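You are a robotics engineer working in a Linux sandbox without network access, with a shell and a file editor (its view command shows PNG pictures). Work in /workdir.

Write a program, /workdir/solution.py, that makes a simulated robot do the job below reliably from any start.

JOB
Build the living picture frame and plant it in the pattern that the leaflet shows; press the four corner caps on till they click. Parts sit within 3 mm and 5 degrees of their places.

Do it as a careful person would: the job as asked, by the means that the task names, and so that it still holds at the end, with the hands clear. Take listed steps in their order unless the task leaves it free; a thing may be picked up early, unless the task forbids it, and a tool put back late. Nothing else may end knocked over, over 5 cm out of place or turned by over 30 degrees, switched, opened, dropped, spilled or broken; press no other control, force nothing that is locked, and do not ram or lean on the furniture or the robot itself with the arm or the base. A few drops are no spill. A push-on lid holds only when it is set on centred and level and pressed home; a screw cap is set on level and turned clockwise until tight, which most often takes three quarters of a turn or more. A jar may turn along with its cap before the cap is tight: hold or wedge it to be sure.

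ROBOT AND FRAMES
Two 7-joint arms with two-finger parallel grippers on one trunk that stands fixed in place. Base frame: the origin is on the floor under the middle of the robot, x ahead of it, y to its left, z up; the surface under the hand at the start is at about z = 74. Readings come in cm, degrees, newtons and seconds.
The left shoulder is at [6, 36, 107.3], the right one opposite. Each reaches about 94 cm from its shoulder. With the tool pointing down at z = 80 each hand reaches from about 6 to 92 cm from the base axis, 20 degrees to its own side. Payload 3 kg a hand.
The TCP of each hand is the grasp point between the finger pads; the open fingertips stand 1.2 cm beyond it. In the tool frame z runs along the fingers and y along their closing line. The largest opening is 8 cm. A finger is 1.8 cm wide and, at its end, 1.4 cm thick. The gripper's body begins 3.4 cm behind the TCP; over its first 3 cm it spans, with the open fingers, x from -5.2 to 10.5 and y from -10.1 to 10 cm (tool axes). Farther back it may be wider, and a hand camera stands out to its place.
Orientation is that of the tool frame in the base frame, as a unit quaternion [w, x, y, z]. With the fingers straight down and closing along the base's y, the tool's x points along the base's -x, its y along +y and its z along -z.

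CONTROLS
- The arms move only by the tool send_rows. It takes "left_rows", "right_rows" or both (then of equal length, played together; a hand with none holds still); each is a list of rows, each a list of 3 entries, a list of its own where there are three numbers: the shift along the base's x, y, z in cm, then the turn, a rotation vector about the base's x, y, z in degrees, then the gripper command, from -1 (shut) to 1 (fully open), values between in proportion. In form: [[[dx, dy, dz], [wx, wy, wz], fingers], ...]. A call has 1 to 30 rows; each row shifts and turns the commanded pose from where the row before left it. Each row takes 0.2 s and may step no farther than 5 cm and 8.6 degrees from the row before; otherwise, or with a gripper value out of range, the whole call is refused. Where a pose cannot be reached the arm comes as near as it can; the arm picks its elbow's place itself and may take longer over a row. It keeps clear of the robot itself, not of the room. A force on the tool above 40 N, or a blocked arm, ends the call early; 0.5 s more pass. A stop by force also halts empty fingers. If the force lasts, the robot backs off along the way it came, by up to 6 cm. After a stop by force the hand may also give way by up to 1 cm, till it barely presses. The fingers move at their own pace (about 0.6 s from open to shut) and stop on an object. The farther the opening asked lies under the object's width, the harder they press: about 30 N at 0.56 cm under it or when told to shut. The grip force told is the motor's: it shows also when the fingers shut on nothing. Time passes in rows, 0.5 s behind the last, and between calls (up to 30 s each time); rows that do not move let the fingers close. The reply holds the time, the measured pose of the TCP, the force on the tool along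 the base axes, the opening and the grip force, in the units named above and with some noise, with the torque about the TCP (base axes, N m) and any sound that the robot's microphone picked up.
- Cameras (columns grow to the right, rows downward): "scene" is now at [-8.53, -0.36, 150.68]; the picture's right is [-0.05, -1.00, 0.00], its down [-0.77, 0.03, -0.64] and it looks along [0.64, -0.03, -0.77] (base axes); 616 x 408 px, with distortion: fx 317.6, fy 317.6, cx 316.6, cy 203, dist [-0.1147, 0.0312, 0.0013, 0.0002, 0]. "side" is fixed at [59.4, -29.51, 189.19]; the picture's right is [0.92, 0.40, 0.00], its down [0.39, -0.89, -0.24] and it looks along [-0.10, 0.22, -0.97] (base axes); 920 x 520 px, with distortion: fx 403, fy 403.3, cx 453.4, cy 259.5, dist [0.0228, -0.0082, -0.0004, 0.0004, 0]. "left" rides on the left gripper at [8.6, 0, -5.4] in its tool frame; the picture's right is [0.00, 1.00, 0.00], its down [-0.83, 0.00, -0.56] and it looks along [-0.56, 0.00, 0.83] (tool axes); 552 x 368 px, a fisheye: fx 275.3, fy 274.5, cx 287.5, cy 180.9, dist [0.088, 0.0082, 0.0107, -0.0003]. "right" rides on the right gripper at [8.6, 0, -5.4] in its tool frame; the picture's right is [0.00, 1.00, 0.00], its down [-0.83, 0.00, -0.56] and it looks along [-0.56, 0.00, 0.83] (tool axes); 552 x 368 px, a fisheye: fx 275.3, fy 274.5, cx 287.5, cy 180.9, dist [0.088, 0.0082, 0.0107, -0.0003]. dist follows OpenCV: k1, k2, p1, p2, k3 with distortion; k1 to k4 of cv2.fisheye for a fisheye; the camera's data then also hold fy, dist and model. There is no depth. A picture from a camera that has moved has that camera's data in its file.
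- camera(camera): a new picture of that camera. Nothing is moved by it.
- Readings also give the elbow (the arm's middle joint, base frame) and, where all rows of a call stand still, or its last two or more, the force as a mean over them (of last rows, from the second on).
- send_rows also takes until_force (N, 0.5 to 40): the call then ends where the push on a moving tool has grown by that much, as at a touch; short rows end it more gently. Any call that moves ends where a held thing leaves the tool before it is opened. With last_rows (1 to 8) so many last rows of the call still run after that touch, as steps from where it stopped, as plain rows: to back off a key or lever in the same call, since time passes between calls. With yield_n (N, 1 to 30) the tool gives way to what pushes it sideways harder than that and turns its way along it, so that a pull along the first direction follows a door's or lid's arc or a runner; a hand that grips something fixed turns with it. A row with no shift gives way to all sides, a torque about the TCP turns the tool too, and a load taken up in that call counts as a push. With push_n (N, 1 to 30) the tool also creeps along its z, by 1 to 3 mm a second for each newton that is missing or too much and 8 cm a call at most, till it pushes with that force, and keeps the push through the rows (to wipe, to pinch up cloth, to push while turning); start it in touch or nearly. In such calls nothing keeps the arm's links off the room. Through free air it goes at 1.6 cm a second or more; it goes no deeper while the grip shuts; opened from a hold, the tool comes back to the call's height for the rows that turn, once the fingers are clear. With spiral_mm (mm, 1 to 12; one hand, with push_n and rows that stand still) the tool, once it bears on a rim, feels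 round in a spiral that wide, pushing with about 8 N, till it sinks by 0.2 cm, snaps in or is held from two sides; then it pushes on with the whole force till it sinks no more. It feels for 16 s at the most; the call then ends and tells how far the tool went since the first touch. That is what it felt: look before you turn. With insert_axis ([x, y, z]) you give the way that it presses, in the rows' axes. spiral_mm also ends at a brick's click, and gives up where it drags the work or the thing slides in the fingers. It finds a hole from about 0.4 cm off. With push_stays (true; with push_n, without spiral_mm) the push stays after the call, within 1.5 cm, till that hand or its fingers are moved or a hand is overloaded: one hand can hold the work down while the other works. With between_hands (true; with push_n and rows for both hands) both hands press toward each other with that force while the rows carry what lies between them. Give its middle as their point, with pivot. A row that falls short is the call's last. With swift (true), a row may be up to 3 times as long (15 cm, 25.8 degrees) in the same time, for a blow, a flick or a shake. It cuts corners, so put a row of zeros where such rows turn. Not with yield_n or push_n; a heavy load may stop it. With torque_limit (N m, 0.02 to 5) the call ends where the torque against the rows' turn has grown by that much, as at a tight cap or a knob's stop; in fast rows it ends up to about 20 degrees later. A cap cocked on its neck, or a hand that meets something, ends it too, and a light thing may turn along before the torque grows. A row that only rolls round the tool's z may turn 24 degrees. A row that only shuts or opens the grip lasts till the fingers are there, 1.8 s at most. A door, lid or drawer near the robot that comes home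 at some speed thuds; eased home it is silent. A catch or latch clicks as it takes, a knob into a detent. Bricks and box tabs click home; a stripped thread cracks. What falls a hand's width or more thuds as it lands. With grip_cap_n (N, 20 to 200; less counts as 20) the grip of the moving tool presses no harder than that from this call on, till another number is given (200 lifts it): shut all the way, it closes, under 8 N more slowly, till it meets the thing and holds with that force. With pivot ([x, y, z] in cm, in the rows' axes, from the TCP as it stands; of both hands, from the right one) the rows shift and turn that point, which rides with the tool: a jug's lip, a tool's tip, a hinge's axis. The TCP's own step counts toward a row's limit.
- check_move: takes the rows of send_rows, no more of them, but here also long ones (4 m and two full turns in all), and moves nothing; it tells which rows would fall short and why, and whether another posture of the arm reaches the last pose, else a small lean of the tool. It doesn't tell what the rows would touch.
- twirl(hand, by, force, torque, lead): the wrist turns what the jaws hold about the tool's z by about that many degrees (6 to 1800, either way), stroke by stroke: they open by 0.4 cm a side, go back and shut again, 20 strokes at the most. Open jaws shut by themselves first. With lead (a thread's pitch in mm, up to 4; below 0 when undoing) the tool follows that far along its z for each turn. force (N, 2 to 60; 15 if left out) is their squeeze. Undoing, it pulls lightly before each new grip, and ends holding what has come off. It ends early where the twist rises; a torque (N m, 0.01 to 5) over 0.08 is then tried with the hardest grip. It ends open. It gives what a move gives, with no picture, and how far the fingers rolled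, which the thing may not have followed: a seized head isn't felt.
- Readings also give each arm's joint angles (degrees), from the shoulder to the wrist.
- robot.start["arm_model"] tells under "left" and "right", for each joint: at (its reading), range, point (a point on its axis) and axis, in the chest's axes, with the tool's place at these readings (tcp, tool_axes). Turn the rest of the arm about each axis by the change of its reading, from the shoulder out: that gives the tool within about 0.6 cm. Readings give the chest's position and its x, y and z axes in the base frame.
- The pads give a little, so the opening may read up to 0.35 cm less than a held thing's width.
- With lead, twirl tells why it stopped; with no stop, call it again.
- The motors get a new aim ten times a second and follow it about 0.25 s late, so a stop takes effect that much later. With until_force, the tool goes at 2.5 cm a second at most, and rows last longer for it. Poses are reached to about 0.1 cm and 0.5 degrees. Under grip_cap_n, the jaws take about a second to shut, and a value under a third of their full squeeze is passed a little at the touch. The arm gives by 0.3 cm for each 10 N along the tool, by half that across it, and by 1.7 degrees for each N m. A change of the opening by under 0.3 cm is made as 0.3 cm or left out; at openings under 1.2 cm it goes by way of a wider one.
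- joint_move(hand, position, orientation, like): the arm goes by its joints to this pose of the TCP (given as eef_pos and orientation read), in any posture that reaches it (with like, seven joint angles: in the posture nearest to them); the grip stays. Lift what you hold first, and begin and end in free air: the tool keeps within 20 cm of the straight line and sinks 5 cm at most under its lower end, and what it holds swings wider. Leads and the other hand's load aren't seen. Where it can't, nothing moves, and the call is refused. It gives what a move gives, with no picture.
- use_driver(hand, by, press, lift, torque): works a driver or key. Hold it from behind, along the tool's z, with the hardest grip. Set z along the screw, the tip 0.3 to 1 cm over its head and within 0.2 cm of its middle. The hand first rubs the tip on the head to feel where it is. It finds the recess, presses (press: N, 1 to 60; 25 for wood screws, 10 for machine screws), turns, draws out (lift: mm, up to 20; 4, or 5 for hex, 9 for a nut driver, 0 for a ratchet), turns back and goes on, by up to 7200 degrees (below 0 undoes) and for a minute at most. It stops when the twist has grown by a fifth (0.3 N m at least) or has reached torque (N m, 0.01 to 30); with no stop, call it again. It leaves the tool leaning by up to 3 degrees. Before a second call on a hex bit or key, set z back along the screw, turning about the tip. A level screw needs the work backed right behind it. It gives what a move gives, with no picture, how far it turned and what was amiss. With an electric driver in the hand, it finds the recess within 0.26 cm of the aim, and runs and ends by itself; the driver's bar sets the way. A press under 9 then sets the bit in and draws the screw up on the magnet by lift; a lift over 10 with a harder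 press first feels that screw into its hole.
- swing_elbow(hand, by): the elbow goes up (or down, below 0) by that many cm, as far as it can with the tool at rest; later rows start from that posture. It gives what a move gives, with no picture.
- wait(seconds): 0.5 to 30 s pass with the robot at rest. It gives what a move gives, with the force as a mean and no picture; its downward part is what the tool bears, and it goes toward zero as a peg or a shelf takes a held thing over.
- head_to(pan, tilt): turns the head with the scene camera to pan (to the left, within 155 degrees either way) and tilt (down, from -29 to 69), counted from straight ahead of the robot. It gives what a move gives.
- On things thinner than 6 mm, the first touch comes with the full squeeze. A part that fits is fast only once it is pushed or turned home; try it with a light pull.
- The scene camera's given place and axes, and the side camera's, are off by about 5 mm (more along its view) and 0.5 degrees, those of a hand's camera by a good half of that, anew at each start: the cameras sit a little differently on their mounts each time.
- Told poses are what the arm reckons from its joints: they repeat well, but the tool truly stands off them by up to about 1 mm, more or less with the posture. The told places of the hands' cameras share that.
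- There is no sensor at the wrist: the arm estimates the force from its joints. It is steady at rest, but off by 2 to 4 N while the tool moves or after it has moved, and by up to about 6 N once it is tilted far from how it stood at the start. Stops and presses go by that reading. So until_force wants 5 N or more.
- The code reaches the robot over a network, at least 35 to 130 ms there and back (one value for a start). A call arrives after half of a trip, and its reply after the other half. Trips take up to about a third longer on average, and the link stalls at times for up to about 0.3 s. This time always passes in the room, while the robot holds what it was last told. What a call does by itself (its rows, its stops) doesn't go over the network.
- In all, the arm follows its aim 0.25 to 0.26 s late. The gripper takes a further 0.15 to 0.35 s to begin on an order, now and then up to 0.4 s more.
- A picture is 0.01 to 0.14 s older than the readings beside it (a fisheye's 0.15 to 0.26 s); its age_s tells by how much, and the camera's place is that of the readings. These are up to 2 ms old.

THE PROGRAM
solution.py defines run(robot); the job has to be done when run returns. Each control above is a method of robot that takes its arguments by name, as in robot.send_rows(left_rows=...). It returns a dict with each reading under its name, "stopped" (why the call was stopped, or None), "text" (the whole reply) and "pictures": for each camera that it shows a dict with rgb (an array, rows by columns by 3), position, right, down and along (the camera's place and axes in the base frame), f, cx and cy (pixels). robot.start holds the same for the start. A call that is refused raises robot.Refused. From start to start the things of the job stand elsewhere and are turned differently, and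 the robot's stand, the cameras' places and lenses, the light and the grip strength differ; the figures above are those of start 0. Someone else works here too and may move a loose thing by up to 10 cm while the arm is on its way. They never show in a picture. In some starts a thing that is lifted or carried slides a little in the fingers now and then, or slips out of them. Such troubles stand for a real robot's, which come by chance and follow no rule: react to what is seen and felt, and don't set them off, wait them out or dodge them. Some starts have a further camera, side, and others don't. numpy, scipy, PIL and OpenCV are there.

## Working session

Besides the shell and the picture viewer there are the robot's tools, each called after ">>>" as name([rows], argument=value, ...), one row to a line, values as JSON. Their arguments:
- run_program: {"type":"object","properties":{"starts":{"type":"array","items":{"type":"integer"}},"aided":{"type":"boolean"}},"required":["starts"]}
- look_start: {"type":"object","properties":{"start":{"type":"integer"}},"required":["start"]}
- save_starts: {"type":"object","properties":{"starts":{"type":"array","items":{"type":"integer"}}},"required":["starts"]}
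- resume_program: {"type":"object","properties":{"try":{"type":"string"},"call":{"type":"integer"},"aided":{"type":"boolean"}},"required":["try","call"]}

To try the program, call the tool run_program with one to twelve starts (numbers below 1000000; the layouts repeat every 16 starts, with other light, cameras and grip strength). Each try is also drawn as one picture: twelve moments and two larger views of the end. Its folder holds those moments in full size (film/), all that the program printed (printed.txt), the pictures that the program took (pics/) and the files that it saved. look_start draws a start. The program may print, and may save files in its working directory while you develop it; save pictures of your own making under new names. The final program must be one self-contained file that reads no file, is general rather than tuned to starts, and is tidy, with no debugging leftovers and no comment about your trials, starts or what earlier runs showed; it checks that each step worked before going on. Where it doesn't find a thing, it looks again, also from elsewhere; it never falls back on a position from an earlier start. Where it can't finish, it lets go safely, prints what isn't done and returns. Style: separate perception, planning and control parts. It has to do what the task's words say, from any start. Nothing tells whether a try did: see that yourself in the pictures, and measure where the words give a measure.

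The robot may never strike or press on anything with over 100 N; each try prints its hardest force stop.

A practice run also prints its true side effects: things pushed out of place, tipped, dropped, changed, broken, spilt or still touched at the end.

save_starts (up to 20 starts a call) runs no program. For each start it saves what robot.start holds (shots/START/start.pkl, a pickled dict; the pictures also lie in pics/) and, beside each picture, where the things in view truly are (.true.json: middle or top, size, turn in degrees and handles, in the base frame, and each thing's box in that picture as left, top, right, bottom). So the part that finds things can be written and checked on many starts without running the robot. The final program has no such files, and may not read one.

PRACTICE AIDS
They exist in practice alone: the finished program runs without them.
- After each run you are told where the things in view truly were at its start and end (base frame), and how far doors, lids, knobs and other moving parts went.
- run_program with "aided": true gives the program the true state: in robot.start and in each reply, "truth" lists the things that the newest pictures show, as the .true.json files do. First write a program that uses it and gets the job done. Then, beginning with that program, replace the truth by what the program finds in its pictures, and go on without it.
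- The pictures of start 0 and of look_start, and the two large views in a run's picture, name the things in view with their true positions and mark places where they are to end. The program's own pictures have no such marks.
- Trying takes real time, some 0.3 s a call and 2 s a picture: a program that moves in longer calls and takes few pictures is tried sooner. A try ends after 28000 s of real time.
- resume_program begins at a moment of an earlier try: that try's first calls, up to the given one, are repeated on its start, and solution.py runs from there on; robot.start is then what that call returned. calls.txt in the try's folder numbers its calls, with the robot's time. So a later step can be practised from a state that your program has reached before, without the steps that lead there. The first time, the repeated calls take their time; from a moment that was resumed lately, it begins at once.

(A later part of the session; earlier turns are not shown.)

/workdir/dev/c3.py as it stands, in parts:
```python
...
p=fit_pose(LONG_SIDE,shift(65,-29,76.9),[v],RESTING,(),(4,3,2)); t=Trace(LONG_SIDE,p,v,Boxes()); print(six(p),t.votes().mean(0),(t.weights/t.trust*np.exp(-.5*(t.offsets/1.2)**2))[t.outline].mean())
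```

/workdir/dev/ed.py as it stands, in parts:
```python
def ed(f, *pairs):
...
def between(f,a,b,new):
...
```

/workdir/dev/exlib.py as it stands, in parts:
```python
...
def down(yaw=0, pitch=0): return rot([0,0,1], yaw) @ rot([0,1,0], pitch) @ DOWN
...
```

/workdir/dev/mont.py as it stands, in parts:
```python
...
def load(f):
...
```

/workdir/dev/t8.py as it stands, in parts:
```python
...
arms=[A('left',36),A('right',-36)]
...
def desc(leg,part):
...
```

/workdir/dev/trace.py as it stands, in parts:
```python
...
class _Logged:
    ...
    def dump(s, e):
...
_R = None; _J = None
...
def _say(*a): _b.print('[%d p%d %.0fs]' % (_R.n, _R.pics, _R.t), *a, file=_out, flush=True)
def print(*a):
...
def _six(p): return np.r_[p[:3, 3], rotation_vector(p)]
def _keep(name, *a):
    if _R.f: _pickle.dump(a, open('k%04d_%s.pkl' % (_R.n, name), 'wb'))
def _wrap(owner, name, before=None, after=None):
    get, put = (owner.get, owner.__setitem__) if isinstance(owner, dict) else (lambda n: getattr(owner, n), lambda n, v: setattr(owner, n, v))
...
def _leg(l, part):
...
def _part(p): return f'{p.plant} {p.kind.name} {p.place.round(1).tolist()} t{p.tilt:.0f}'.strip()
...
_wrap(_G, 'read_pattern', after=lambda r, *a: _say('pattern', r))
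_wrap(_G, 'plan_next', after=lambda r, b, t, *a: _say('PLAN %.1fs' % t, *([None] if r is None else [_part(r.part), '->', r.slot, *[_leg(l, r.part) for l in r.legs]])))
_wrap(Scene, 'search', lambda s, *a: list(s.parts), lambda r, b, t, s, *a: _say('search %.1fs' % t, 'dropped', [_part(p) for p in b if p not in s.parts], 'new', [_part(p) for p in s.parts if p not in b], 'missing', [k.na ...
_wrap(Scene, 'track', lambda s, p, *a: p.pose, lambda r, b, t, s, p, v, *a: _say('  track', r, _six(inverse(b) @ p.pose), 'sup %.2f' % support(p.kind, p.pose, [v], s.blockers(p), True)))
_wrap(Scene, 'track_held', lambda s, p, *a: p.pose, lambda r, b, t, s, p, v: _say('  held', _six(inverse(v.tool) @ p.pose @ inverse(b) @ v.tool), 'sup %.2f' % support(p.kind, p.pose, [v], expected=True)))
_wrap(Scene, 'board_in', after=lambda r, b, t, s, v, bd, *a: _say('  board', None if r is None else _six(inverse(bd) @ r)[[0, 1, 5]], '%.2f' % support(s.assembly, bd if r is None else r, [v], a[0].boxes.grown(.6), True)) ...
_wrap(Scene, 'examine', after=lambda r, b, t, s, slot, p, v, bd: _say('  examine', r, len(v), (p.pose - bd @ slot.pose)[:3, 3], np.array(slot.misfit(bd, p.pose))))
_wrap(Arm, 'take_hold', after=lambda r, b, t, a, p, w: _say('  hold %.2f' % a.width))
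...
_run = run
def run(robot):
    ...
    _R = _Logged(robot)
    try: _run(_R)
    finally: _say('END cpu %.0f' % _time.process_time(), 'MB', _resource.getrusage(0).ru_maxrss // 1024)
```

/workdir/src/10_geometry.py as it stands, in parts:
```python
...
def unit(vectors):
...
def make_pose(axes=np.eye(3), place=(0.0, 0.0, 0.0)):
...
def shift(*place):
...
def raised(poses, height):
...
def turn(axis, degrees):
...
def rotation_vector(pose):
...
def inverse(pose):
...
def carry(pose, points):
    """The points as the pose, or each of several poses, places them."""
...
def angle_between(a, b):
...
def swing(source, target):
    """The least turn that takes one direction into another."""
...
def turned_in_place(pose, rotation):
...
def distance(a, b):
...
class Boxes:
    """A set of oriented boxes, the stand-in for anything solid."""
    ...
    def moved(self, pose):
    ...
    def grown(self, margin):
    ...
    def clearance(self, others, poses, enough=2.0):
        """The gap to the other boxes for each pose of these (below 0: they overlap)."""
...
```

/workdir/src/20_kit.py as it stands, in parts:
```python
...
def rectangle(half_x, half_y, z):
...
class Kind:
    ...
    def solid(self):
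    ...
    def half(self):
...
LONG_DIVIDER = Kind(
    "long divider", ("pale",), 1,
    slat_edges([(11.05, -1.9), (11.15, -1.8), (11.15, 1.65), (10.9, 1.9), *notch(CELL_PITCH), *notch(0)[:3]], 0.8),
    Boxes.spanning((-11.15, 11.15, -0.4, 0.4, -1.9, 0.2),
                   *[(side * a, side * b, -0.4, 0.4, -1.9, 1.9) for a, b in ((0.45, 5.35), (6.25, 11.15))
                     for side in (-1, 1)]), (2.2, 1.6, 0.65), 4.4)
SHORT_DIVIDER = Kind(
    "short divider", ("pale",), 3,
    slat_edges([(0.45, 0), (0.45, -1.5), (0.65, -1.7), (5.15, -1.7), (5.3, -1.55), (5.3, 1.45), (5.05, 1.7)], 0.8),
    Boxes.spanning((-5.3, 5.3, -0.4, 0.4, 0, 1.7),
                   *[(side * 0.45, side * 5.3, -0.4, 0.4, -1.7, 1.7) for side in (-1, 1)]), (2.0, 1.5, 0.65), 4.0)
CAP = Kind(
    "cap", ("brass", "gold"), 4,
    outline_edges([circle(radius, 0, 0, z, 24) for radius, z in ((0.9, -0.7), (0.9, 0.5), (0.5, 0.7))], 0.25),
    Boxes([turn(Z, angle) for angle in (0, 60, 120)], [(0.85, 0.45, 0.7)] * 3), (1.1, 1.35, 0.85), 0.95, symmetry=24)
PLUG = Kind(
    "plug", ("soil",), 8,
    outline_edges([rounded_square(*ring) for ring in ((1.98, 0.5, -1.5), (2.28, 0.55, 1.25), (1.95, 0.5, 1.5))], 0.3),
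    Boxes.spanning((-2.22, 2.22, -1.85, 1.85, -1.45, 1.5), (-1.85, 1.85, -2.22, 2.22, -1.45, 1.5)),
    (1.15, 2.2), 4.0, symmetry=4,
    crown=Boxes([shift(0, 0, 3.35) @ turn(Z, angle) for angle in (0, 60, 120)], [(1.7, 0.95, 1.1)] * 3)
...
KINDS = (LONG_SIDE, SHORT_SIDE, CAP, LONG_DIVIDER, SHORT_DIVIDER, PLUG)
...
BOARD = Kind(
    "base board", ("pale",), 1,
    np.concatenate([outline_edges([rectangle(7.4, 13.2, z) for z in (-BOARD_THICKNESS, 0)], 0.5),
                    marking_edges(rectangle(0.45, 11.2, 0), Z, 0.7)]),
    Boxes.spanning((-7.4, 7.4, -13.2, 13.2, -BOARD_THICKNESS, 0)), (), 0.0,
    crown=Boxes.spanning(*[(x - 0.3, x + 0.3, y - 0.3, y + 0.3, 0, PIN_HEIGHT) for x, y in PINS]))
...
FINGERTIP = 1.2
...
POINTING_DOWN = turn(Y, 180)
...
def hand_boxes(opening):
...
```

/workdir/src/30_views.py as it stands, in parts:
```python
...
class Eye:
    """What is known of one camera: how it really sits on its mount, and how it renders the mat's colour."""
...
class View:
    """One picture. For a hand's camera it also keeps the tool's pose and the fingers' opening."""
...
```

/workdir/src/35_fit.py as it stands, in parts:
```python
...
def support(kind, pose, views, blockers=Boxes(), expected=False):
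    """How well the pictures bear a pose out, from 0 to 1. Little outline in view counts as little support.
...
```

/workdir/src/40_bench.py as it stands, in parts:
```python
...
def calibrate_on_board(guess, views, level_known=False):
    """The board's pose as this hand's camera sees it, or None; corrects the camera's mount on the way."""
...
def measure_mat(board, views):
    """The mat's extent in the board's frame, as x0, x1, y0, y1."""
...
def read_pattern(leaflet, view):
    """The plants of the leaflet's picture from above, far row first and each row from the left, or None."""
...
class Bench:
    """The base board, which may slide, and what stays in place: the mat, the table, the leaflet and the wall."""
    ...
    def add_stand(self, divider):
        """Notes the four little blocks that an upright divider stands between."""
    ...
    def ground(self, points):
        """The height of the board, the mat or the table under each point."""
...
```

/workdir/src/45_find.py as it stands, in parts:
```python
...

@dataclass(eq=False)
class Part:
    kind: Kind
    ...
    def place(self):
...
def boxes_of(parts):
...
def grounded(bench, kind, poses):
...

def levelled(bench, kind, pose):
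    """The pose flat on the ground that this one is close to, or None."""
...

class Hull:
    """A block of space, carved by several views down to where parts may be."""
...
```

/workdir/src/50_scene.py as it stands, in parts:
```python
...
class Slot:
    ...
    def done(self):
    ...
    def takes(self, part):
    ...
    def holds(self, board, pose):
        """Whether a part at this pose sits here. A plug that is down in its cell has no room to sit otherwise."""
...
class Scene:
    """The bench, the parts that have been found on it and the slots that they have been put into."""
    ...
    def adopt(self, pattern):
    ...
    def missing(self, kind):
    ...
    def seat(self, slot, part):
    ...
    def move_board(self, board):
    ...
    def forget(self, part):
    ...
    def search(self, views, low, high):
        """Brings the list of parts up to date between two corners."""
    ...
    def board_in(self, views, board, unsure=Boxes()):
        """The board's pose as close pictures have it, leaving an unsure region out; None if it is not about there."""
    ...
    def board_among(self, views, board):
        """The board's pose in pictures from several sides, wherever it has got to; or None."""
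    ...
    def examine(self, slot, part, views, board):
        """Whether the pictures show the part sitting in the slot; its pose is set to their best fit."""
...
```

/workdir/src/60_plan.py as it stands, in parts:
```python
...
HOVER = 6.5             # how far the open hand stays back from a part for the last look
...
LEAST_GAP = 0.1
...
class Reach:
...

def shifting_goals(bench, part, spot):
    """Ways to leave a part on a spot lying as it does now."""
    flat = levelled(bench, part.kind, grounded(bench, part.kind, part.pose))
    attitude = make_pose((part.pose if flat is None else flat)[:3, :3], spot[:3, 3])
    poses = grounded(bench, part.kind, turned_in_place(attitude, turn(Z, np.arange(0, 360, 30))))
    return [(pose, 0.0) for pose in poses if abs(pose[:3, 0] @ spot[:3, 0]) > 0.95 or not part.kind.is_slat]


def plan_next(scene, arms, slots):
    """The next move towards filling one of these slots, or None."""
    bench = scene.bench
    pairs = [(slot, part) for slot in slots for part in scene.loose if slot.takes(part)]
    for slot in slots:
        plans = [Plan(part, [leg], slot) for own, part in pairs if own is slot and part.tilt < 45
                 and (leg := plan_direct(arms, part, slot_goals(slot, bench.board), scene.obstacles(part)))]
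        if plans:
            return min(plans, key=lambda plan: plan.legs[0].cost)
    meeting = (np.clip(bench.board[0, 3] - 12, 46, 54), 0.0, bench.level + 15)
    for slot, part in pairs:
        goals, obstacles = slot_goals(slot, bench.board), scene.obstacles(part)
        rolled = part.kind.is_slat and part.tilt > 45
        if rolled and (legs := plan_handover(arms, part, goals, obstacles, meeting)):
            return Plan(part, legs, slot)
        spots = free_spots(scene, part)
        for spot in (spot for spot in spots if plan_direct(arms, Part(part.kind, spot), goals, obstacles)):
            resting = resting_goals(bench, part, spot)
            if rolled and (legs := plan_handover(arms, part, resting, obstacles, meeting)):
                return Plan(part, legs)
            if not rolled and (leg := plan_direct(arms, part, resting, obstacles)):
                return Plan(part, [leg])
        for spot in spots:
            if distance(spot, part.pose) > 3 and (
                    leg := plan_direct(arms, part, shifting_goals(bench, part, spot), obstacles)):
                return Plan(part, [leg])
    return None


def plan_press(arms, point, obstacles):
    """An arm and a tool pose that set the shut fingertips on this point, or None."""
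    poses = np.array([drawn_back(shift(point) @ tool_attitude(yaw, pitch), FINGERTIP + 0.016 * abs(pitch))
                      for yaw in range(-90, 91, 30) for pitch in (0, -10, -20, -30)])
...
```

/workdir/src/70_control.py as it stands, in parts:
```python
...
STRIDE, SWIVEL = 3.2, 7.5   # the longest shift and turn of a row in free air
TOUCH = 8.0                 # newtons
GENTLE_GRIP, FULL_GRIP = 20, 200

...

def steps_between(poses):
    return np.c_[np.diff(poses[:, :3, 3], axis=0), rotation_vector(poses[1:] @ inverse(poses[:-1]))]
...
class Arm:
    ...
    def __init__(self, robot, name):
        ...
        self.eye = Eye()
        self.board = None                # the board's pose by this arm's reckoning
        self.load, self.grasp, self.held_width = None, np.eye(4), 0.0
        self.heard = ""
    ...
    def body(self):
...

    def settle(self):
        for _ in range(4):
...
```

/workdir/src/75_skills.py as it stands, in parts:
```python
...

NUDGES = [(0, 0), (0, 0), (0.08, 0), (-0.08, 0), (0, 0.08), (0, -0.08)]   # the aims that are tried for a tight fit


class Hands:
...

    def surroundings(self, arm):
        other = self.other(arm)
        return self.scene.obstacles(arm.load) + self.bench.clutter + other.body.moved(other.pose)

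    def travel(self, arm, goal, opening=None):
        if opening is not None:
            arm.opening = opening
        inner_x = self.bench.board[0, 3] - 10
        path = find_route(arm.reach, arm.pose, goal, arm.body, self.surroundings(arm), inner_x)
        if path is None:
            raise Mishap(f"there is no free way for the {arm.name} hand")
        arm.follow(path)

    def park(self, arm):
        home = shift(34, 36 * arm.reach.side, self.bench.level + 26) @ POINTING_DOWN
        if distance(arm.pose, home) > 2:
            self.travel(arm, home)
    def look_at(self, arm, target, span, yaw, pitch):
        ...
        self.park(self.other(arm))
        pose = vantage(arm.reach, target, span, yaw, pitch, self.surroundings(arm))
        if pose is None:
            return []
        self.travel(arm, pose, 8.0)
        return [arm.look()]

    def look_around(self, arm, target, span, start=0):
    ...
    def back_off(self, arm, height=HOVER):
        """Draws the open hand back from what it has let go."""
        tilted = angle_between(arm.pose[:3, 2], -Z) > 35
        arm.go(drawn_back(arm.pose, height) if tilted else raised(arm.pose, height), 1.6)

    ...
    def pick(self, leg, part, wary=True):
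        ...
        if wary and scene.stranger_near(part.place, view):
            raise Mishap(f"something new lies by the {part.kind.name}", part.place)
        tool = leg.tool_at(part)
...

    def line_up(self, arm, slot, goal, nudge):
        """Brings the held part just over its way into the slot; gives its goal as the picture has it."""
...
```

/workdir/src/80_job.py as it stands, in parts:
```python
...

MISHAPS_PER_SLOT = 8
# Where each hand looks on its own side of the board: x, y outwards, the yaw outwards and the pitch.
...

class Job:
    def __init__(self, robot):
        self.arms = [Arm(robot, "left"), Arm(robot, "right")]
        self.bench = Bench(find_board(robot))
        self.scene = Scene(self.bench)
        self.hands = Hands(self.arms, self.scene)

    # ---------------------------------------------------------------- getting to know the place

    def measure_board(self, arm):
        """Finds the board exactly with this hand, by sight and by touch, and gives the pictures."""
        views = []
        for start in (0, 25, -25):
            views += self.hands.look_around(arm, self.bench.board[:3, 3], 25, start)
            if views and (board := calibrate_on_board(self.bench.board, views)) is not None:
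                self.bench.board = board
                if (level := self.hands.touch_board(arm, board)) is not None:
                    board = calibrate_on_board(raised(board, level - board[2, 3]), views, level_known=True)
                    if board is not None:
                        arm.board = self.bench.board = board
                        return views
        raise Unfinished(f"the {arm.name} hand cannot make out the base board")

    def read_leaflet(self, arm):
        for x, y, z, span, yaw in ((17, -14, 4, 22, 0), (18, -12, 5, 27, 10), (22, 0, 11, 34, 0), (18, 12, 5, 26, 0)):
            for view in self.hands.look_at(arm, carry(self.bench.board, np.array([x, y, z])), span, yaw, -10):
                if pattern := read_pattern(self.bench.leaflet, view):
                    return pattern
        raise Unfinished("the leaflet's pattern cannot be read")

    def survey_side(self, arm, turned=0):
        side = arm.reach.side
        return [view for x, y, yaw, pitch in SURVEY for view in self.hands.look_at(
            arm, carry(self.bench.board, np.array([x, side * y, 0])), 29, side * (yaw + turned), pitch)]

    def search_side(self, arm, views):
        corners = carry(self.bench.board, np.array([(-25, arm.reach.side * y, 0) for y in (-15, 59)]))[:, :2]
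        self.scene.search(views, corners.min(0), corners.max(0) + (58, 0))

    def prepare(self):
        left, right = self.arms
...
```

```bash
cd /workdir; python3 - <<'EOF'
import sys; sys.path.insert(0,'dev')
from ed import *
between('src/45_find.py','def levelled(','class Hull','''def laid_flat(bench, kind, pose):
    """The nearest pose that lies flat on the ground."""
    upward = max([*pose[:3, :3].T, *-pose[:3, :3].T], key=lambda axis: axis[2])
    return grounded(bench, kind, turned_in_place(pose, swing(upward, Z)))


def levelled(bench, kind, pose):
    """The pose flat on the ground that this one is close to, or None."""
    flat = laid_flat(bench, kind, pose)
    tilt = np.linalg.norm(rotation_vector(flat @ inverse(pose)))
    return flat if tilt < 2 + 28 / kind.half[0] and distance(flat, pose) < 0.45 else None


''')
between('src/60_plan.py','''@dataclass(eq=False)
class Plan:''',None,'''def shifting_goals(bench, part, spot):
    """Ways to leave a part on a spot with the same side up; flat if the hand can manage that."""
    goals = []
    for pose, cost in ((laid_flat(bench, part.kind, part.pose), 0.0), (part.pose, 3.0)):
        turned = turned_in_place(make_pose(pose[:3, :3], spot[:3, 3]), turn(Z, np.arange(0, 360, 15)))
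        goals += [(goal, cost) for goal in grounded(bench, part.kind, turned)
                  if not part.kind.is_slat or abs(unit(goal[:2, 0]) @ spot[:2, 0]) > 0.99]
    return goals


@dataclass(eq=False)
class Transfer:
    """How a part is to be moved: into a slot, or without one to a better place or attitude."""
    part: Part
    legs: list
    slot: Slot = None


@dataclass(eq=False)
class Press:
    """How a part that stands in the mouth of its slot is to be pushed home with the shut fingertips."""
    part: Part
    arm: "Arm"
    tool: np.ndarray
    slot: Slot


def plan_straight_in(scene, arms, pairs):
    for slot in dict.fromkeys(slot for slot, _ in pairs):
        plans = [Transfer(part, [leg], slot) for own, part in pairs if own is slot and part.tilt < 45
                 and (leg := plan_direct(arms, part, slot_goals(slot, scene.bench.board), scene.obstacles(part)))]
        if plans:
            return min(plans, key=lambda plan: plan.legs[0].cost)
    return None


def plan_by_stages(scene, arms, slot, part):
    """The first move for a part that one hand cannot take into its slot in one go; or None."""
    bench = scene.bench
    meeting = (np.clip(bench.board[0, 3] - 12, 46, 54), 0.0, bench.level + 15)
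    goals, obstacles = slot_goals(slot, bench.board), scene.obstacles(part)
    rolled = part.kind.is_slat and part.tilt > 45
    if rolled and (legs := plan_handover(arms, part, goals, obstacles, meeting)):
        return Transfer(part, legs, slot)
    spots = (spot for spot in free_spots(scene, part) if plan_direct(arms, Part(part.kind, spot), goals, obstacles))
    for spot in itertools.islice(spots, 3):
        resting = resting_goals(bench, part, spot)
        if rolled and (legs := plan_handover(arms, part, resting, obstacles, meeting)):
            return Transfer(part, legs)
        if not rolled and (leg := plan_direct(arms, part, resting, obstacles)):
            return Transfer(part, [leg])
    return None


def plan_shift(scene, arms, part):
    """A move that takes a part, as it lies, to a free spot; or None."""
    for spot in [spot for spot in free_spots(scene, part) if distance(spot, part.pose) > 3][:4]:
        if leg := plan_direct(arms, part, shifting_goals(scene.bench, part, spot), scene.obstacles(part)):
            return Transfer(part, [leg])
    return None


def plan_press(scene, arms, slot, part):
    """A push on the highest place of a part's top, if the part stands in the mouth of this slot; or None."""
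    offset = (part.pose - scene.bench.board @ slot.pose)[:3, 3]
    if np.linalg.norm(offset[:2]) > 1.2 or offset[2] > 2.5 or part.tilt > 35:
        return None
    x, y, z = part.kind.half
    spots = rectangle(x - 0.4, y - 0.4, z) if part.kind is PLUG else rectangle(max(x - 2.5, 0), 0, z)
    point = max(carry(part.pose, spots), key=lambda spot: spot[2])
    poses = np.array([drawn_back(shift(point) @ tool_attitude(yaw, pitch), FINGERTIP + 0.016 * abs(pitch))
                      for yaw in range(-90, 91, 15) for pitch in (0, -10, -20, -30)])
    gaps = hand_boxes(0.0).clearance(scene.obstacles(part), raised(poses, 0.4), 1.0)
    costs = np.array([arm.reach.strain(raised(poses, 4)) + arm.reach.strain(poses) for arm in arms])
    costs += np.where(gaps > LEAST_GAP, 1.0 - gaps, np.inf)
    arm, pose = np.unravel_index(costs.argmin(), costs.shape)
    return Press(part, arms[arm], poses[pose], slot) if np.isfinite(costs.min()) else None


def lies_in_the_way(scene, part):
    """Whether a loose part rests on the board, on the frame or on a part that is wanted now."""
    loose = scene.loose
    beneath = boxes_of(other for other in scene.parts if other is not part
                       and (other not in loose or any(slot.takes(other) for slot in scene.open_slots)))
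    beneath += BOARD.solid.moved(scene.bench.board)
    return part.kind.body.clearance(beneath, raised(part.pose, -0.8)[None])[0] < -0.4


def candidate_plans(scene, arms):
    """What could be done next, the most pressing first; None stands for what cannot be done."""
    yield from (plan_press(scene, arms, slot, slot.part) for slot in scene.open_slots if slot.part)
    in_the_way = sorted((part for part in scene.loose if lies_in_the_way(scene, part)), key=lambda part: -part.place[2])
    for parts in [[part] for part in in_the_way] + [scene.loose]:
        pairs = [(slot, part) for slot in scene.open_slots for part in parts if not slot.part and slot.takes(part)]
        yield plan_straight_in(scene, arms, pairs)
        yield from (plan_press(scene, arms, slot, part) for slot, part in pairs)
        first_slots = {part: slot for slot, part in reversed(pairs)}
        yield from (plan_by_stages(scene, arms, slot, part) for part, slot in first_slots.items())
        yield from (plan_shift(scene, arms, part) for part in (parts if len(parts) == 1 else first_slots))


def plan_next(scene, arms):
    return next(filter(None, candidate_plans(scene, arms)), None)


def plan_lay_down(scene, arm):
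    """Where the hand can leave the part that it holds: on a free spot, or else right under it."""
    part, hand = arm.load, hand_boxes(arm.width + 0.9)
    options = [goal for spot in free_spots(scene, part) for goal in shifting_goals(scene.bench, part, spot)]
    goals, costs = map(np.array, zip(*options, (grounded(scene.bench, part.kind, part.pose), 20.0)))
    gaps = hand.clearance(scene.obstacles(part), goals @ arm.grasp, 0.5)
    return goals[np.argmin(costs + arm.reach.strain(goals @ arm.grasp) - 20 * gaps)]
''')
ed('src/70_control.py',
'''        self.board = None                # the board's pose by this arm's reckoning
''','''        self.bias = np.zeros(3)          # where this arm reckons the board to be, less where the scene has it
''',
'''    def settle(self):''','''    def bear_down(self, force):
        """Presses down until something snaps home or this force is reached, and eases off; tells if it snapped."""
        steps, start = 0, self.force[2]
        while "snap" not in self.heard and steps < 12 and self.force[2] - start < force and not self.stopped_hard:
            self.send([(0, 0, -PRESS_STEP, 0, 0, 0)])
            steps += 1
        if steps > 1 and not self.stopped:
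            self.send([(0, 0, (steps - 1) * PRESS_STEP, 0, 0, 0)])
        return "snap" in self.heard

    def settle(self):''',
'''TOUCH = 8.0                 # newtons
''','''TOUCH, FIRM = 8.0, 25.0     # newtons
PRESS_STEP = 0.22
''')
ed('src/70_control.py','''        steps, start = 0, self.force[2]
        while "snap" not in self.heard and steps < 12 and self.force[2] - start < force and not self.stopped_hard:
            self.send([(0, 0, -PRESS_STEP, 0, 0, 0)])
            steps += 1
        if steps > 1 and not self.stopped:
''','''        steps, self.stopped = 0, ""
        while "snap" not in self.heard and not self.stopped and steps < 12 and self.force[2] < force:
            self.send([(0, 0, -PRESS_STEP, 0, 0, 0)])
            steps += 1
        if steps > 1 and not self.stopped:
''')
ed('src/75_skills.py',
'''NUDGES = [(0, 0), (0, 0), (0.08, 0), (-0.08, 0), (0, 0.08), (0, -0.08)]   # the aims that are tried for a tight fit
''','''NUDGES = [(0, 0), (0, 0), (0.07, 0.07), (-0.07, -0.07)]   # the aims that are tried for a tight fit
''',
'''    def surroundings(self, arm):
        other = self.other(arm)
        return self.scene.obstacles(arm.load) + self.bench.clutter + other.body.moved(other.pose)

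    def travel(self, arm, goal, opening=None):
        if opening is not None:
            arm.opening = opening
        inner_x = self.bench.board[0, 3] - 10
        path = find_route(arm.reach, arm.pose, goal, arm.body, self.surroundings(arm), inner_x)
        if path is None:
            raise Mishap(f"there is no free way for the {arm.name} hand")
        arm.follow(path)

    def park(self, arm):
        home = shift(34, 36 * arm.reach.side, self.bench.level + 26) @ POINTING_DOWN
''','''    def board_for(self, arm):
        return shift(arm.bias) @ self.bench.board

    def follow_board(self, arm, view, unsure):
        """Corrects the board's pose from a close picture; tells whether the board is still about there."""
        board = self.scene.board_in([view], self.board_for(arm), unsure.grown(0.6))
        if board is not None:
            self.scene.move_board(shift(-arm.bias) @ board)
        return board is not None

    def surroundings(self, arm):
        other = self.other(arm)
        return self.scene.obstacles(arm.load) + self.bench.clutter + other.body.moved(other.pose)

    def route(self, arm, goal):
        return find_route(arm.reach, arm.pose, goal, arm.body, self.surroundings(arm), self.bench.site[0, 3] - 10)

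    def travel(self, arm, goal, opening=None):
        if opening is not None:
            arm.opening = opening
        if (path := self.route(arm, goal)) is None:
            raise Mishap(f"there is no free way for the {arm.name} hand")
        arm.follow(path)

    def park(self, arm):
        home = shift(37, 38 * arm.reach.side, self.bench.level + 27) @ POINTING_DOWN
''',
'''        pose = vantage(arm.reach, target, span, yaw, pitch, self.surroundings(arm))
        if pose is None:
            return []
        self.travel(arm, pose, 8.0)
        return [arm.look()]
''','''        arm.opening = 8.0
        pose = vantage(arm.reach, target, span, yaw, pitch, self.surroundings(arm))
        if pose is None or (path := self.route(arm, pose)) is None:
            return []
        arm.follow(path)
        return [arm.look()]
''')
between('src/75_skills.py','    def line_up(self',None,'''    def line_up(self, arm, slot, goal):
        """Brings the held part just over its way into the slot; turns its goal from the board's frame into the arm's."""
        self.hover_over(arm, self.board_for(arm) @ goal)
        if not self.follow_board(arm, self.check_load(arm), arm.load.boxes):
            raise Mishap("the board is not where it was", self.bench.board[:3, 3])
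        entry = slot.kind.entry + (slot.pose - goal)[2, 3]
        goal = self.board_for(arm) @ goal
        for height in (1.3, 0.8, 0.35):
            if arm.feel(raised(goal @ arm.grasp, entry + height), stride=0.5):
                raise Mishap(f"something is in the way of the {slot}", goal[:3, 3])
        return goal

    def put_in(self, arm, slot, goal):
        part, width = arm.load, arm.held_width
        seat_it = {CAP: self.seat_cap, PLUG: self.lower_plug}.get(slot.kind, self.seat_slat)
        for nudge in NUDGES:
            aim = self.line_up(arm, slot, shift(*nudge, 0) @ goal)
            clear, arm.heard = arm.pose, ""
            if seat_it(arm, aim):
                break
            arm.go(raised(arm.pose, clear[2, 3] - arm.pose[2, 3] + 1.0), 0.6)
        else:
            raise Mishap(f"the {slot} does not go in", aim[:3, 3])
        if slot.kind is CAP and "snap" in arm.heard:
            self.scene.seat(slot, part)
            slot.clicked = True
        arm.let_go(release_opening(slot.kind, width + 0.05))
        arm.settle()
        self.back_off(arm)
        if not slot.done:
            self.check_seat(arm, slot, part)

    def lower_into(self, arm, goal):
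        """Lowers the held part until it bears on something; gives how far it then stands over its goal."""
        arm.feel(raised(arm.pose, (goal - arm.load.pose)[2, 3] - 0.5))
        if 0.3 < (arm.load.pose - goal)[2, 3] < arm.load.kind.entry + 0.3:
            arm.feel_for_way(2.5)
        return (arm.load.pose - goal)[2, 3]

    def seat_slat(self, arm, goal):
        if self.lower_into(arm, goal) > 0.2:
            return False
        arm.go(raised(arm.pose, 0.25))
        self.check_load(arm)
        ends = np.array([X, -X]) * arm.load.kind.half[0]
        return (carry(arm.load.pose, ends) - carry(goal, ends))[:, 2].max() < 0.8

    def seat_cap(self, arm, goal):
        on_pin = self.lower_into(arm, goal) < 0.45
        return on_pin and (arm.bear_down(FIRM) or True) or "snap" in arm.heard

    def lower_plug(self, arm, goal):
        if arm.feel(goal @ arm.grasp):
            arm.go(raised(arm.pose, 0.3))
        return (arm.load.pose - goal)[2, 3] < 0.7

    def check_seat(self, arm, slot, part):
        """Looks whether a part sits in its slot, from other sides too if one picture leaves doubt."""
        views = [arm.look()]
        self.follow_board(arm, views[0], slot.kind.solid.moved(self.bench.board @ slot.pose))
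        board = self.board_for(arm)
        for turned in (None, 60, -60):
            if turned:
                views += self.look_at(arm, raised(board @ slot.pose, 2)[:3, 3], 19, turned, 15)
            if self.scene.examine(slot, part, views, board):
                return self.scene.seat(slot, part)
        raise Mishap(f"the {slot} does not sit in its place", part.place, part)

    def press(self, arm, tool, force):
        """Sets the shut fingertips on a part and presses it down."""
        self.park(self.other(arm))
        self.travel(arm, raised(tool, 4), 0.0)
        arm.heard = ""
        touched = arm.feel(raised(tool, -2.5))
        if touched:
            arm.bear_down(force)
        arm.go(raised(tool, HOVER), 1.6)
        return touched
''')
ed('src/75_skills.py','''        on_pin = self.lower_into(arm, goal) < 0.45
        return on_pin and (arm.bear_down(FIRM) or True) or "snap" in arm.heard
''','''        on_pin = self.lower_into(arm, goal) < 0.45 or "snap" in arm.heard
        if on_pin:
            arm.bear_down(FIRM)
        return on_pin
''')
ed('src/70_control.py','''and eases off; tells if it snapped."""''','''and eases off again."""''','''        return "snap" in self.heard
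''','')
between('src/80_job.py','class Job:',None,'''class Job:
    def __init__(self, robot):
        self.arms = [Arm(robot, "left"), Arm(robot, "right")]
        self.bench = Bench(find_board(robot))
        self.scene = Scene(self.bench)
        self.hands = Hands(self.arms, self.scene)
        self.doubts = []        # places that need a new look

    # ---------------------------------------------------------------- getting to know the place

    def measure_board(self, arm):
        """Finds the board exactly with this hand, by sight and by touch; gives its pose and the pictures."""
        views = []
        for start in (0, 25, -25):
            views += self.hands.look_around(arm, self.bench.board[:3, 3], 25, start)
            if views and (board := calibrate_on_board(self.bench.board, views)) is not None:
                self.bench.site = self.bench.board = board
                if (level := self.hands.touch_board(arm, board)) is not None:
                    board = calibrate_on_board(raised(board, level - board[2, 3]), views, level_known=True)
                    if board is not None:
                        self.bench.site = self.bench.board = board
                        return board, views
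        raise Unfinished(f"the {arm.name} hand cannot make out the base board")

    def read_leaflet(self, arm):
        for x, y, z, span, yaw in ((17, -14, 4, 22, 0), (18, -12, 5, 27, 10), (22, 0, 11, 34, 0), (18, 12, 5, 26, 0)):
            for view in self.hands.look_at(arm, carry(self.bench.site, np.array([x, y, z])), span, yaw, -10):
                if pattern := read_pattern(self.bench.leaflet, view):
                    return pattern
        raise Unfinished("the leaflet's pattern cannot be read")

    def survey_side(self, arm, turned=0):
        side = arm.reach.side
        return [view for x, y, yaw, pitch in SURVEY for view in self.hands.look_at(
            arm, carry(self.bench.site, np.array([x, side * y, 0])), 29, side * (yaw + turned), pitch)]

    def search_side(self, arm, views):
        corners = carry(self.bench.site, np.array([(-25, arm.reach.side * y, 0) for y in (-15, 59)]))[:, :2]
        self.scene.search(views, corners.min(0), corners.max(0) + (58, 0))

    def prepare(self):
        left, right = self.arms
        boards, views = {}, {}
        for arm in self.arms:
            boards[arm], views[arm] = self.measure_board(arm)
            views[arm] += self.survey_side(arm)
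        left.bias = (boards[left] - boards[right])[:3, 3]
        self.scene.adopt(self.read_leaflet(right))
        self.bench.mat = measure_mat(self.bench.site, views[left] + views[right])
        for arm in (right, left):
            self.search_side(arm, views[arm])
        self.search_everywhere(30)
        for part in self.scene.parts:
            if part.kind in (LONG_DIVIDER, SHORT_DIVIDER) and part.tilt < 10:
                self.bench.add_stand(part)

    def search_near(self, place, turned=0):
        """Looks again at the parts round a place, and for missing ones there."""
        target = np.r_[place[:2], self.bench.level]
        arm = self.hands.nearest(target)
        views = self.hands.look_around(arm, target, 26, turned)
        if len(views) > 1:
            if distance(shift(target), self.bench.board) < 16:
                board = self.scene.board_among(views, self.hands.board_for(arm))
                self.scene.move_board(self.bench.board if board is None else shift(-arm.bias) @ board)
            self.scene.search(views, target[:2] - 19, target[:2] + 19)

    def search_everywhere(self, turned):
        """Looks over the whole bench as long as a part is missing."""
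        for arm in self.arms if self.scene.missing(PLUG) else self.arms[::-1]:
            if any(map(self.scene.missing, KINDS)):
                views = self.survey_side(arm, turned) + self.hands.look_around(arm, self.bench.board[:3, 3], 28, turned)
                self.search_side(arm, views)

    # ---------------------------------------------------------------- building

    def transfer(self, plan, wary):
        hands, last = self.hands, plan.legs[-1]
        goal_on_board = inverse(self.bench.board) @ last.goal
        hands.pick(plan.legs[0], plan.part, wary)
        if len(plan.legs) > 1:
            hands.hand_over(*plan.legs, plan.part)
        if plan.slot:
            hands.put_in(last.arm, plan.slot, goal_on_board)
        else:
            hands.set_down(last.arm, last.goal)
            self.doubt(plan.part.place, plan.part)

    def press(self, plan):
        touched = self.hands.press(plan.arm, plan.tool, FIRM if plan.part.kind is CAP else TOUCH)
        if plan.slot.part and touched:
            plan.slot.clicked = True
        else:
            plan.slot.part = None
            self.doubt(plan.part.place, plan.part)

    def doubt(self, place, part=None):
        """Notes a place for a new look, and that a part's pose is no longer known."""
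        self.scene.forget(part)
        if place is not None and all(np.linalg.norm((place - other)[:2]) > 5 for other in self.doubts):
            self.doubts.append(place)

    def free_hands(self):
        """Takes both hands up out of the way, and lays down what one of them still holds."""
        for arm in sorted(self.arms, key=lambda arm: bool(arm.load)):
            if not arm.load and arm.opening < arm.width + 0.3:
                arm.set_opening(min(arm.width + 0.9, 8.0))
            low = self.bench.level + CARRY_LEVEL - arm.body.moved(arm.pose).corners()[..., 2].min()
            if low > 1:
                self.hands.back_off(arm, low)
            if part := arm.load:
                self.hands.park(self.hands.other(arm))
                self.hands.set_down(arm, plan_lay_down(self.scene, arm))
                self.doubt(part.place, part)

    def take_stock(self, turned):
        """Frees the hands and clears up what is in doubt."""
        self.free_hands()
        if self.doubts:
            while self.doubts:
                self.search_near(self.doubts.pop(), turned)
            self.search_everywhere(turned)

    def advance(self):
        """Gets one more slot done, getting over mishaps on the way."""
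        slots, wary = self.scene.open_slots, True
        for attempt in range(TRIES_PER_SLOT):
            turned = (0, 20, -20, 35)[attempt // 2 % 4]
            try:
                if attempt:
                    self.take_stock(turned)
                if not any(slot.done for slot in slots):
                    plan = plan_next(self.scene, self.arms)
                    if isinstance(plan, Transfer):
                        self.transfer(plan, wary)
                    elif plan:
                        self.press(plan)
                    else:
                        self.doubt_parts_for(slots)
            except Mishap as mishap:
                print(f"Mishap: {mishap}.")
                self.doubt(mishap.place, mishap.lost)
                wary = wary and not isinstance(mishap, Stranger)
            else:
                if any(slot.done for slot in slots):
                    return
        raise Unfinished(f"no way was found to put in the {slots[0]}")

    def doubt_parts_for(self, slots):
        """With no plan for these slots, their parts may lie otherwise than thought."""
        self.doubt(self.bench.board[:3, 3])
        for part in self.scene.loose:
            if any(slot.takes(part) for slot in slots):
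                self.doubt(part.place, part)

    def build(self):
        while self.scene.open_slots:
            self.advance()

    def withdraw(self):
        for _ in range(3):
            try:
                self.free_hands()
                for arm in self.arms:
                    self.hands.park(arm)
                return
            except Mishap as mishap:
                print(f"Mishap: {mishap}.")


def run(robot):
    job = None
    try:
        job = Job(robot)
        job.prepare()
        job.build()
        print("The frame is built and planted.")
    except (Unfinished, Mishap, robot.Refused) as reason:
        undone = [str(slot) for slot in job.scene.slots if not slot.done] if job else []
        print(f"Stopped, because {reason}. Not in place: {'; '.join(undone) or 'any of the parts'}.")
    if job:
        job.withdraw()
''')
ed('src/80_job.py','MISHAPS_PER_SLOT = 8','TRIES_PER_SLOT = 10')
ed('src/70_control.py','''def steps_between(poses):''','''class Stranger(Mishap):
    """Something that is not on the list of parts lies where the hand is to go."""


def steps_between(poses):''')
ed('src/75_skills.py','raise Mishap(f"something new lies','raise Stranger(f"something new lies',
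'''        """Draws the open hand back from what it has let go."""
        tilted = angle_between(arm.pose[:3, 2], -Z) > 35
''','''        """Takes the hand up, or back along its fingers if they are open and lean far."""
        tilted = not arm.load and angle_between(arm.pose[:3, 2], -Z) > 35
''')

# tracer
s=open('dev/trace.py').read()
i=s.index('def _keep'); j=s.index('def _wrap')
s=s[:i]+'''class _P(_pickle.Pickler):
    def persistent_id(s, o):
        if isinstance(o, Kind): return ('kind', o.name)
        if isinstance(o, View): return ('view', o.pic, o.args, o.eye.correction.tolist(), o.eye.mat_colour.tolist())
_snaps = open('snaps.pkl', 'wb')
def _keep(name, *a):
    import io; b = io.BytesIO(); _P(b).dump(a); _pickle.dump((name, _R.n, _R.pics, b.getvalue()), _snaps); _snaps.flush()
'''+s[j:]
i=s.index("_wrap(_G, 'plan_next'"); j=s.index("_wrap(Scene, 'search'")
s=s[:i]+'''def _plan(r): return [None] if r is None else [_part(r.part), '->', r.slot, *([_leg(l, r.part) for l in r.legs] if isinstance(r, Transfer) else ['PRESS'])]
_wrap(_G, 'plan_next', after=lambda r, b, t, *a: _say('PLAN %.1fs' % t, *_plan(r)))
_wrap(_G, 'plan_next', lambda s, arms: _keep('plan', s))
def _tag(v, b, t, a): v.pic, v.args = _R.pics, (a.pose[:3, 3].tolist(), a.width)
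_wrap(Arm, 'look', after=_tag)
for _n in ('search', 'track', 'track_held', 'board_in', 'board_among', 'examine', 'stranger_near'): _wrap(Scene, _n, lambda *a, _n=_n: _keep(_n, *a))
_wrap(Scene, 'board_among', after=lambda r, b, t, s, v, bd: _say('  among %.1fs' % t, None if r is None else _six(inverse(bd) @ r)[[0, 1, 5]]))
_wrap(_G, 'soil_share', after=lambda r, *a: _say('  soil %.2f' % r))
'''+s[j:]
i=s.index("_wrap(Scene, 'board_in', after"); j=s.index("_wrap(Scene, 'examine', after")
s=s[:i]+'''_wrap(Scene, 'board_in', after=lambda r, b, t, s, v, bd, u=Boxes(): _say('  board', None if r is None else _six(inverse(bd) @ r)[[0, 1, 5]], '%.2f' % support(s.assembly, bd if r is None else r, v, u + boxes_of(p for p in s.parts if p in s.loose or not p.kind.is_slat).grown(.25), True), _six(inverse(s.bench.site) @ s.bench.board)[[0, 1, 5]]))
'''+s[j:]
s=s.replace("""    try: _run(_R)
""","""    try:
        _run(_R)
        if 'truth' in robot.start: _R.camera(camera='scene')
""")
open('dev/trace.py','w').write(s)
open('dev/env.py','a').write('''
import io
def snaps(run, name=None):
    """yields (name, call, pic, loader); loader() gives the call's arguments"""
    run='/workdir/runs/'+run; f=open(run+'/snaps.pkl','rb')
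    fs=sorted(glob.glob(run+'/pics/*.png'),key=lambda f:int(os.path.basename(f).split('_')[0])); fs=[x for x in fs if not os.path.basename(x).startswith('000_')]
    class U(pickle.Unpickler):
        def find_class(s,m,n): return globals()[n] if n in ('Scene','Bench','Part','Slot','Boxes') else super().find_class(m,n)
        def persistent_load(s,p):
            if p[0]=='kind': return {k.name:k for k in KINDS+(BOARD,)}[p[1]]
            e=Eye(); e.correction=np.array(p[3]); e.mat_colour=np.array(p[4]); x=fs[p[1]-1]
            d=json.load(open(x[:-3]+'json')); d['rgb']=cv2.imread(x)[:,:,::-1]; v=View(d,e,*p[2]); v.pic=p[1]; v.file=x; return v
    while True:
        try: n,c,p,b=pickle.load(f)
        except EOFError: return
        if name is None or n==name: yield n,c,p,(lambda b=b: U(io.BytesIO(b)).load())
''')
EOF
python3 dev/build.py dev/trace.py; cat dev/t8.py
```

```text
2256 lines
from env import *
class A:
    def __init__(s,n,y): s.name=n; s.reach=Reach((6,y,107.3))
arms=[A('left',36),A('right',-36)]
PAT=['purple','blue','gold','green','green','gold','blue','purple']
CAPS={1:[(7.5,-44.2),(13.8,-23.6),(-4.6,-43.3),(11.9,-38)],2:[(-.6,-32.1),(-4.3,-16),(4.6,-29.4),(-19.6,-44,90)],3:[(21,-30.6),(2.7,-40),(2.4,-46.3),(-13.9,-44)],5:[(18.8,-28.3),(8.9,-44.9),(12.35,-12.1),(5.7,-41.2)],
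 9:[(19.2,-35.9),(15.7,-30),(18.5,-46.5),(-20,-46.2)],11:[(20.5,-42.4),(15.6,-38.4),(4.95,-16.3),(-19,-44,180)],14:[(19.4,-35.9),(16.9,-41.1),(-16,-46.1,90),(11.2,-15)],15:[(8.5,-38.6),(3.8,-37.8),(4.8,-44.5),(-8.8,-43.4)]}
def make(s):
    B=true_board(s); bench=Bench(B); bench.mat=(-21,34.5,-45,45); sc=Scene(bench); sc.adopt(PAT)
    for k,p,n,t in true_parts(s):
        if t: p=grounded(bench,k,p@turn(X,90)) if t==90 else raised(p,.2)
        sc.parts.append(Part(k,p,{'purple':'purple','blue':'blue','golden':'gold','houseleek':'green'}.get(n.split()[0],'')))
        if 'divider' in n: bench.add_stand(sc.parts[-1])
    for c in CAPS.get(s,[(-20,-28),(-19.5,-34),(-19.5,-39),(-19.5,-43)]): sc.parts.append(Part(CAP,grounded(bench,CAP,B@shift(c[0],c[1],0)@turn(Z,20*(len(c)>2))@turn(X,c[2] if len(c)>2 else 0))))
    return sc
def desc(leg,part):
    a,b=leg.tool_at(part),leg.goal@leg.grasp; r=leg.arm.reach
    return f'{leg.arm.name[0]} c{leg.cost:.1f} o{leg.opening:.1f} k{leg.skew:.0f} g{leg.grasp[:3,3].round(1).tolist()} yaw {r.yaw_and_roll(a)[0]:.0f}>{r.yaw_and_roll(b)[0]:.0f} tilt {angle_between(a[:3,2],-Z):.0f}>{angle_between(b[:3,2],-Z):.0f}'
if __name__=='__main__':
  for k in KINDS: print(k.name,[(g.width,len(g.tools)) for g in grips_of(k)])
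  for s in [int(a) for a in sys.argv[2:]] or range(16):
    sc=make(s); T=time.time(); n=0
    for step in sc.steps:
        while todo:=[x for x in step if not x.part]:
            t=time.time(); p=plan_next(sc,arms,todo); n+=1
            if p is None or n>40: print(s,'STUCK',todo[0]); break
            odd=not p.slot or len(p.legs)>1 or p.legs[0].cost>5
            if odd or sys.argv[1]=='v': print(s,p.slot or 'stage '+p.part.kind.name+str(p.legs[-1].goal[:2,3]),*[desc(l,p.part) for l in p.legs],'%.1fs'%(time.time()-t))
            if p.slot: p.slot.part=p.part; p.part.pose=sc.bench.board@p.slot.pose
            else:
                g=p.legs[-1].goal; up=max([*g[:3,:3].T,*-g[:3,:3].T],key=lambda a:a[2]); p.part.pose=grounded(sc.bench,p.part.kind,turned_in_place(g,swing(up,Z)))
    print(s,'moves',n,'%.1fs'%(time.time()-T))
```

```bash
cd /workdir; python3 - <<'EOF'
s=open('dev/t8.py').read()
i=s.index("    for step in sc.steps:")
s=s[:i]+'''    while todo:=sc.open_slots:
            t=time.time(); p=plan_next(sc,arms); n+=1
            if p is None or n>30: print(s,'STUCK',todo[0],'%.1fs'%(time.time()-t)); break
            odd=not p.slot or len(p.legs)>1 or p.legs[0].cost>5
            if odd or sys.argv[1]=='v': print(s,str(p.slot).replace(' of the board','') if p.slot else 'stage '+p.part.kind.name+str(p.legs[-1].goal[:2,3]),*[desc(l,p.part) for l in p.legs],'%.1fs'%(time.time()-t))
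            if p.slot: sc.seat(p.slot,p.part); p.slot.clicked=True
            else: p.part.pose=laid_flat(sc.bench,p.part.kind,p.legs[-1].goal)
    print(s,'moves',n,'%.1fs'%(time.time()-T))
'''
open('dev/t8.py','w').write(s)
EOF
(python3 dev/t8.py q 10 13 9 > /tmp/a.txt 2>&1 &  python3 dev/t8.py q 14 3 > /tmp/b.txt 2>&1; wait); cat /tmp/a.txt /tmp/b.txt | cut -c1-210
```

```text
long side [(np.float64(2.0), 1294), (np.float64(4.0), 2392)]
short side [(np.float64(2.0), 806), (np.float64(4.0), 1400)]
cap [(np.float64(1.8), 308), (np.float64(1.4), 36)]
long divider [(np.float64(0.8), 1150), (np.float64(3.8), 2256)]
short divider [(np.float64(0.8), 637), (np.float64(3.4), 1312)]
plug [(np.float64(4.56), 159)]
10 moves 20 15.7s
13 cap at x -6.4, y -12.2 r c5.9 o2.5 k0 g[0.3, -0.3, 1.0] yaw -45>30 tilt 20>20 0.8s
13 moves 20 18.0s
9 cap at x 6.4, y 12.2 r c7.8 o4.0 k0 g[-0.3, 0.0, 1.2] yaw -0>30 tilt 30>30 0.8s
9 cap at x -6.4, y 12.2 r c6.9 o4.0 k0 g[-0.7, 0.0, 0.9] yaw -0>-15 tilt 20>20 0.3s
9 STUCK cap at x -6.4, y -12.2 of the board 3.9s
9 moves 8 9.2s
long side [(np.float64(2.0), 1294), (np.float64(4.0), 2392)]
short side [(np.float64(2.0), 806), (np.float64(4.0), 1400)]
cap [(np.float64(1.8), 308), (np.float64(1.4), 36)]
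long divider [(np.float64(0.8), 1150), (np.float64(3.8), 2256)]
short divider [(np.float64(0.8), 637), (np.float64(3.4), 1312)]
plug [(np.float64(4.56), 159)]
14 short side at x 0.0, y -12.3 r c12.6 o6.2 k0 g[3.5, 1.2, 0.0] yaw 9>-0 tilt 0>45 l c0.0 o4.2 k0 g[-3.0, 0.0, 0.9] yaw -181>0 tilt 90>10 1.3s
14 STUCK cap at x -6.4, y -12.2 of the board 7.4s
14 moves 8 14.1s
3 short side at x 0.0, y -12.3 r c12.6 o6.2 k0 g[3.5, 1.2, 0.0] yaw 2>-0 tilt 0>45 l c0.0 o4.2 k0 g[-3.0, 0.0, 0.9] yaw -188>-0 tilt 90>10 1.3s
3 moves 20 14.2s
```

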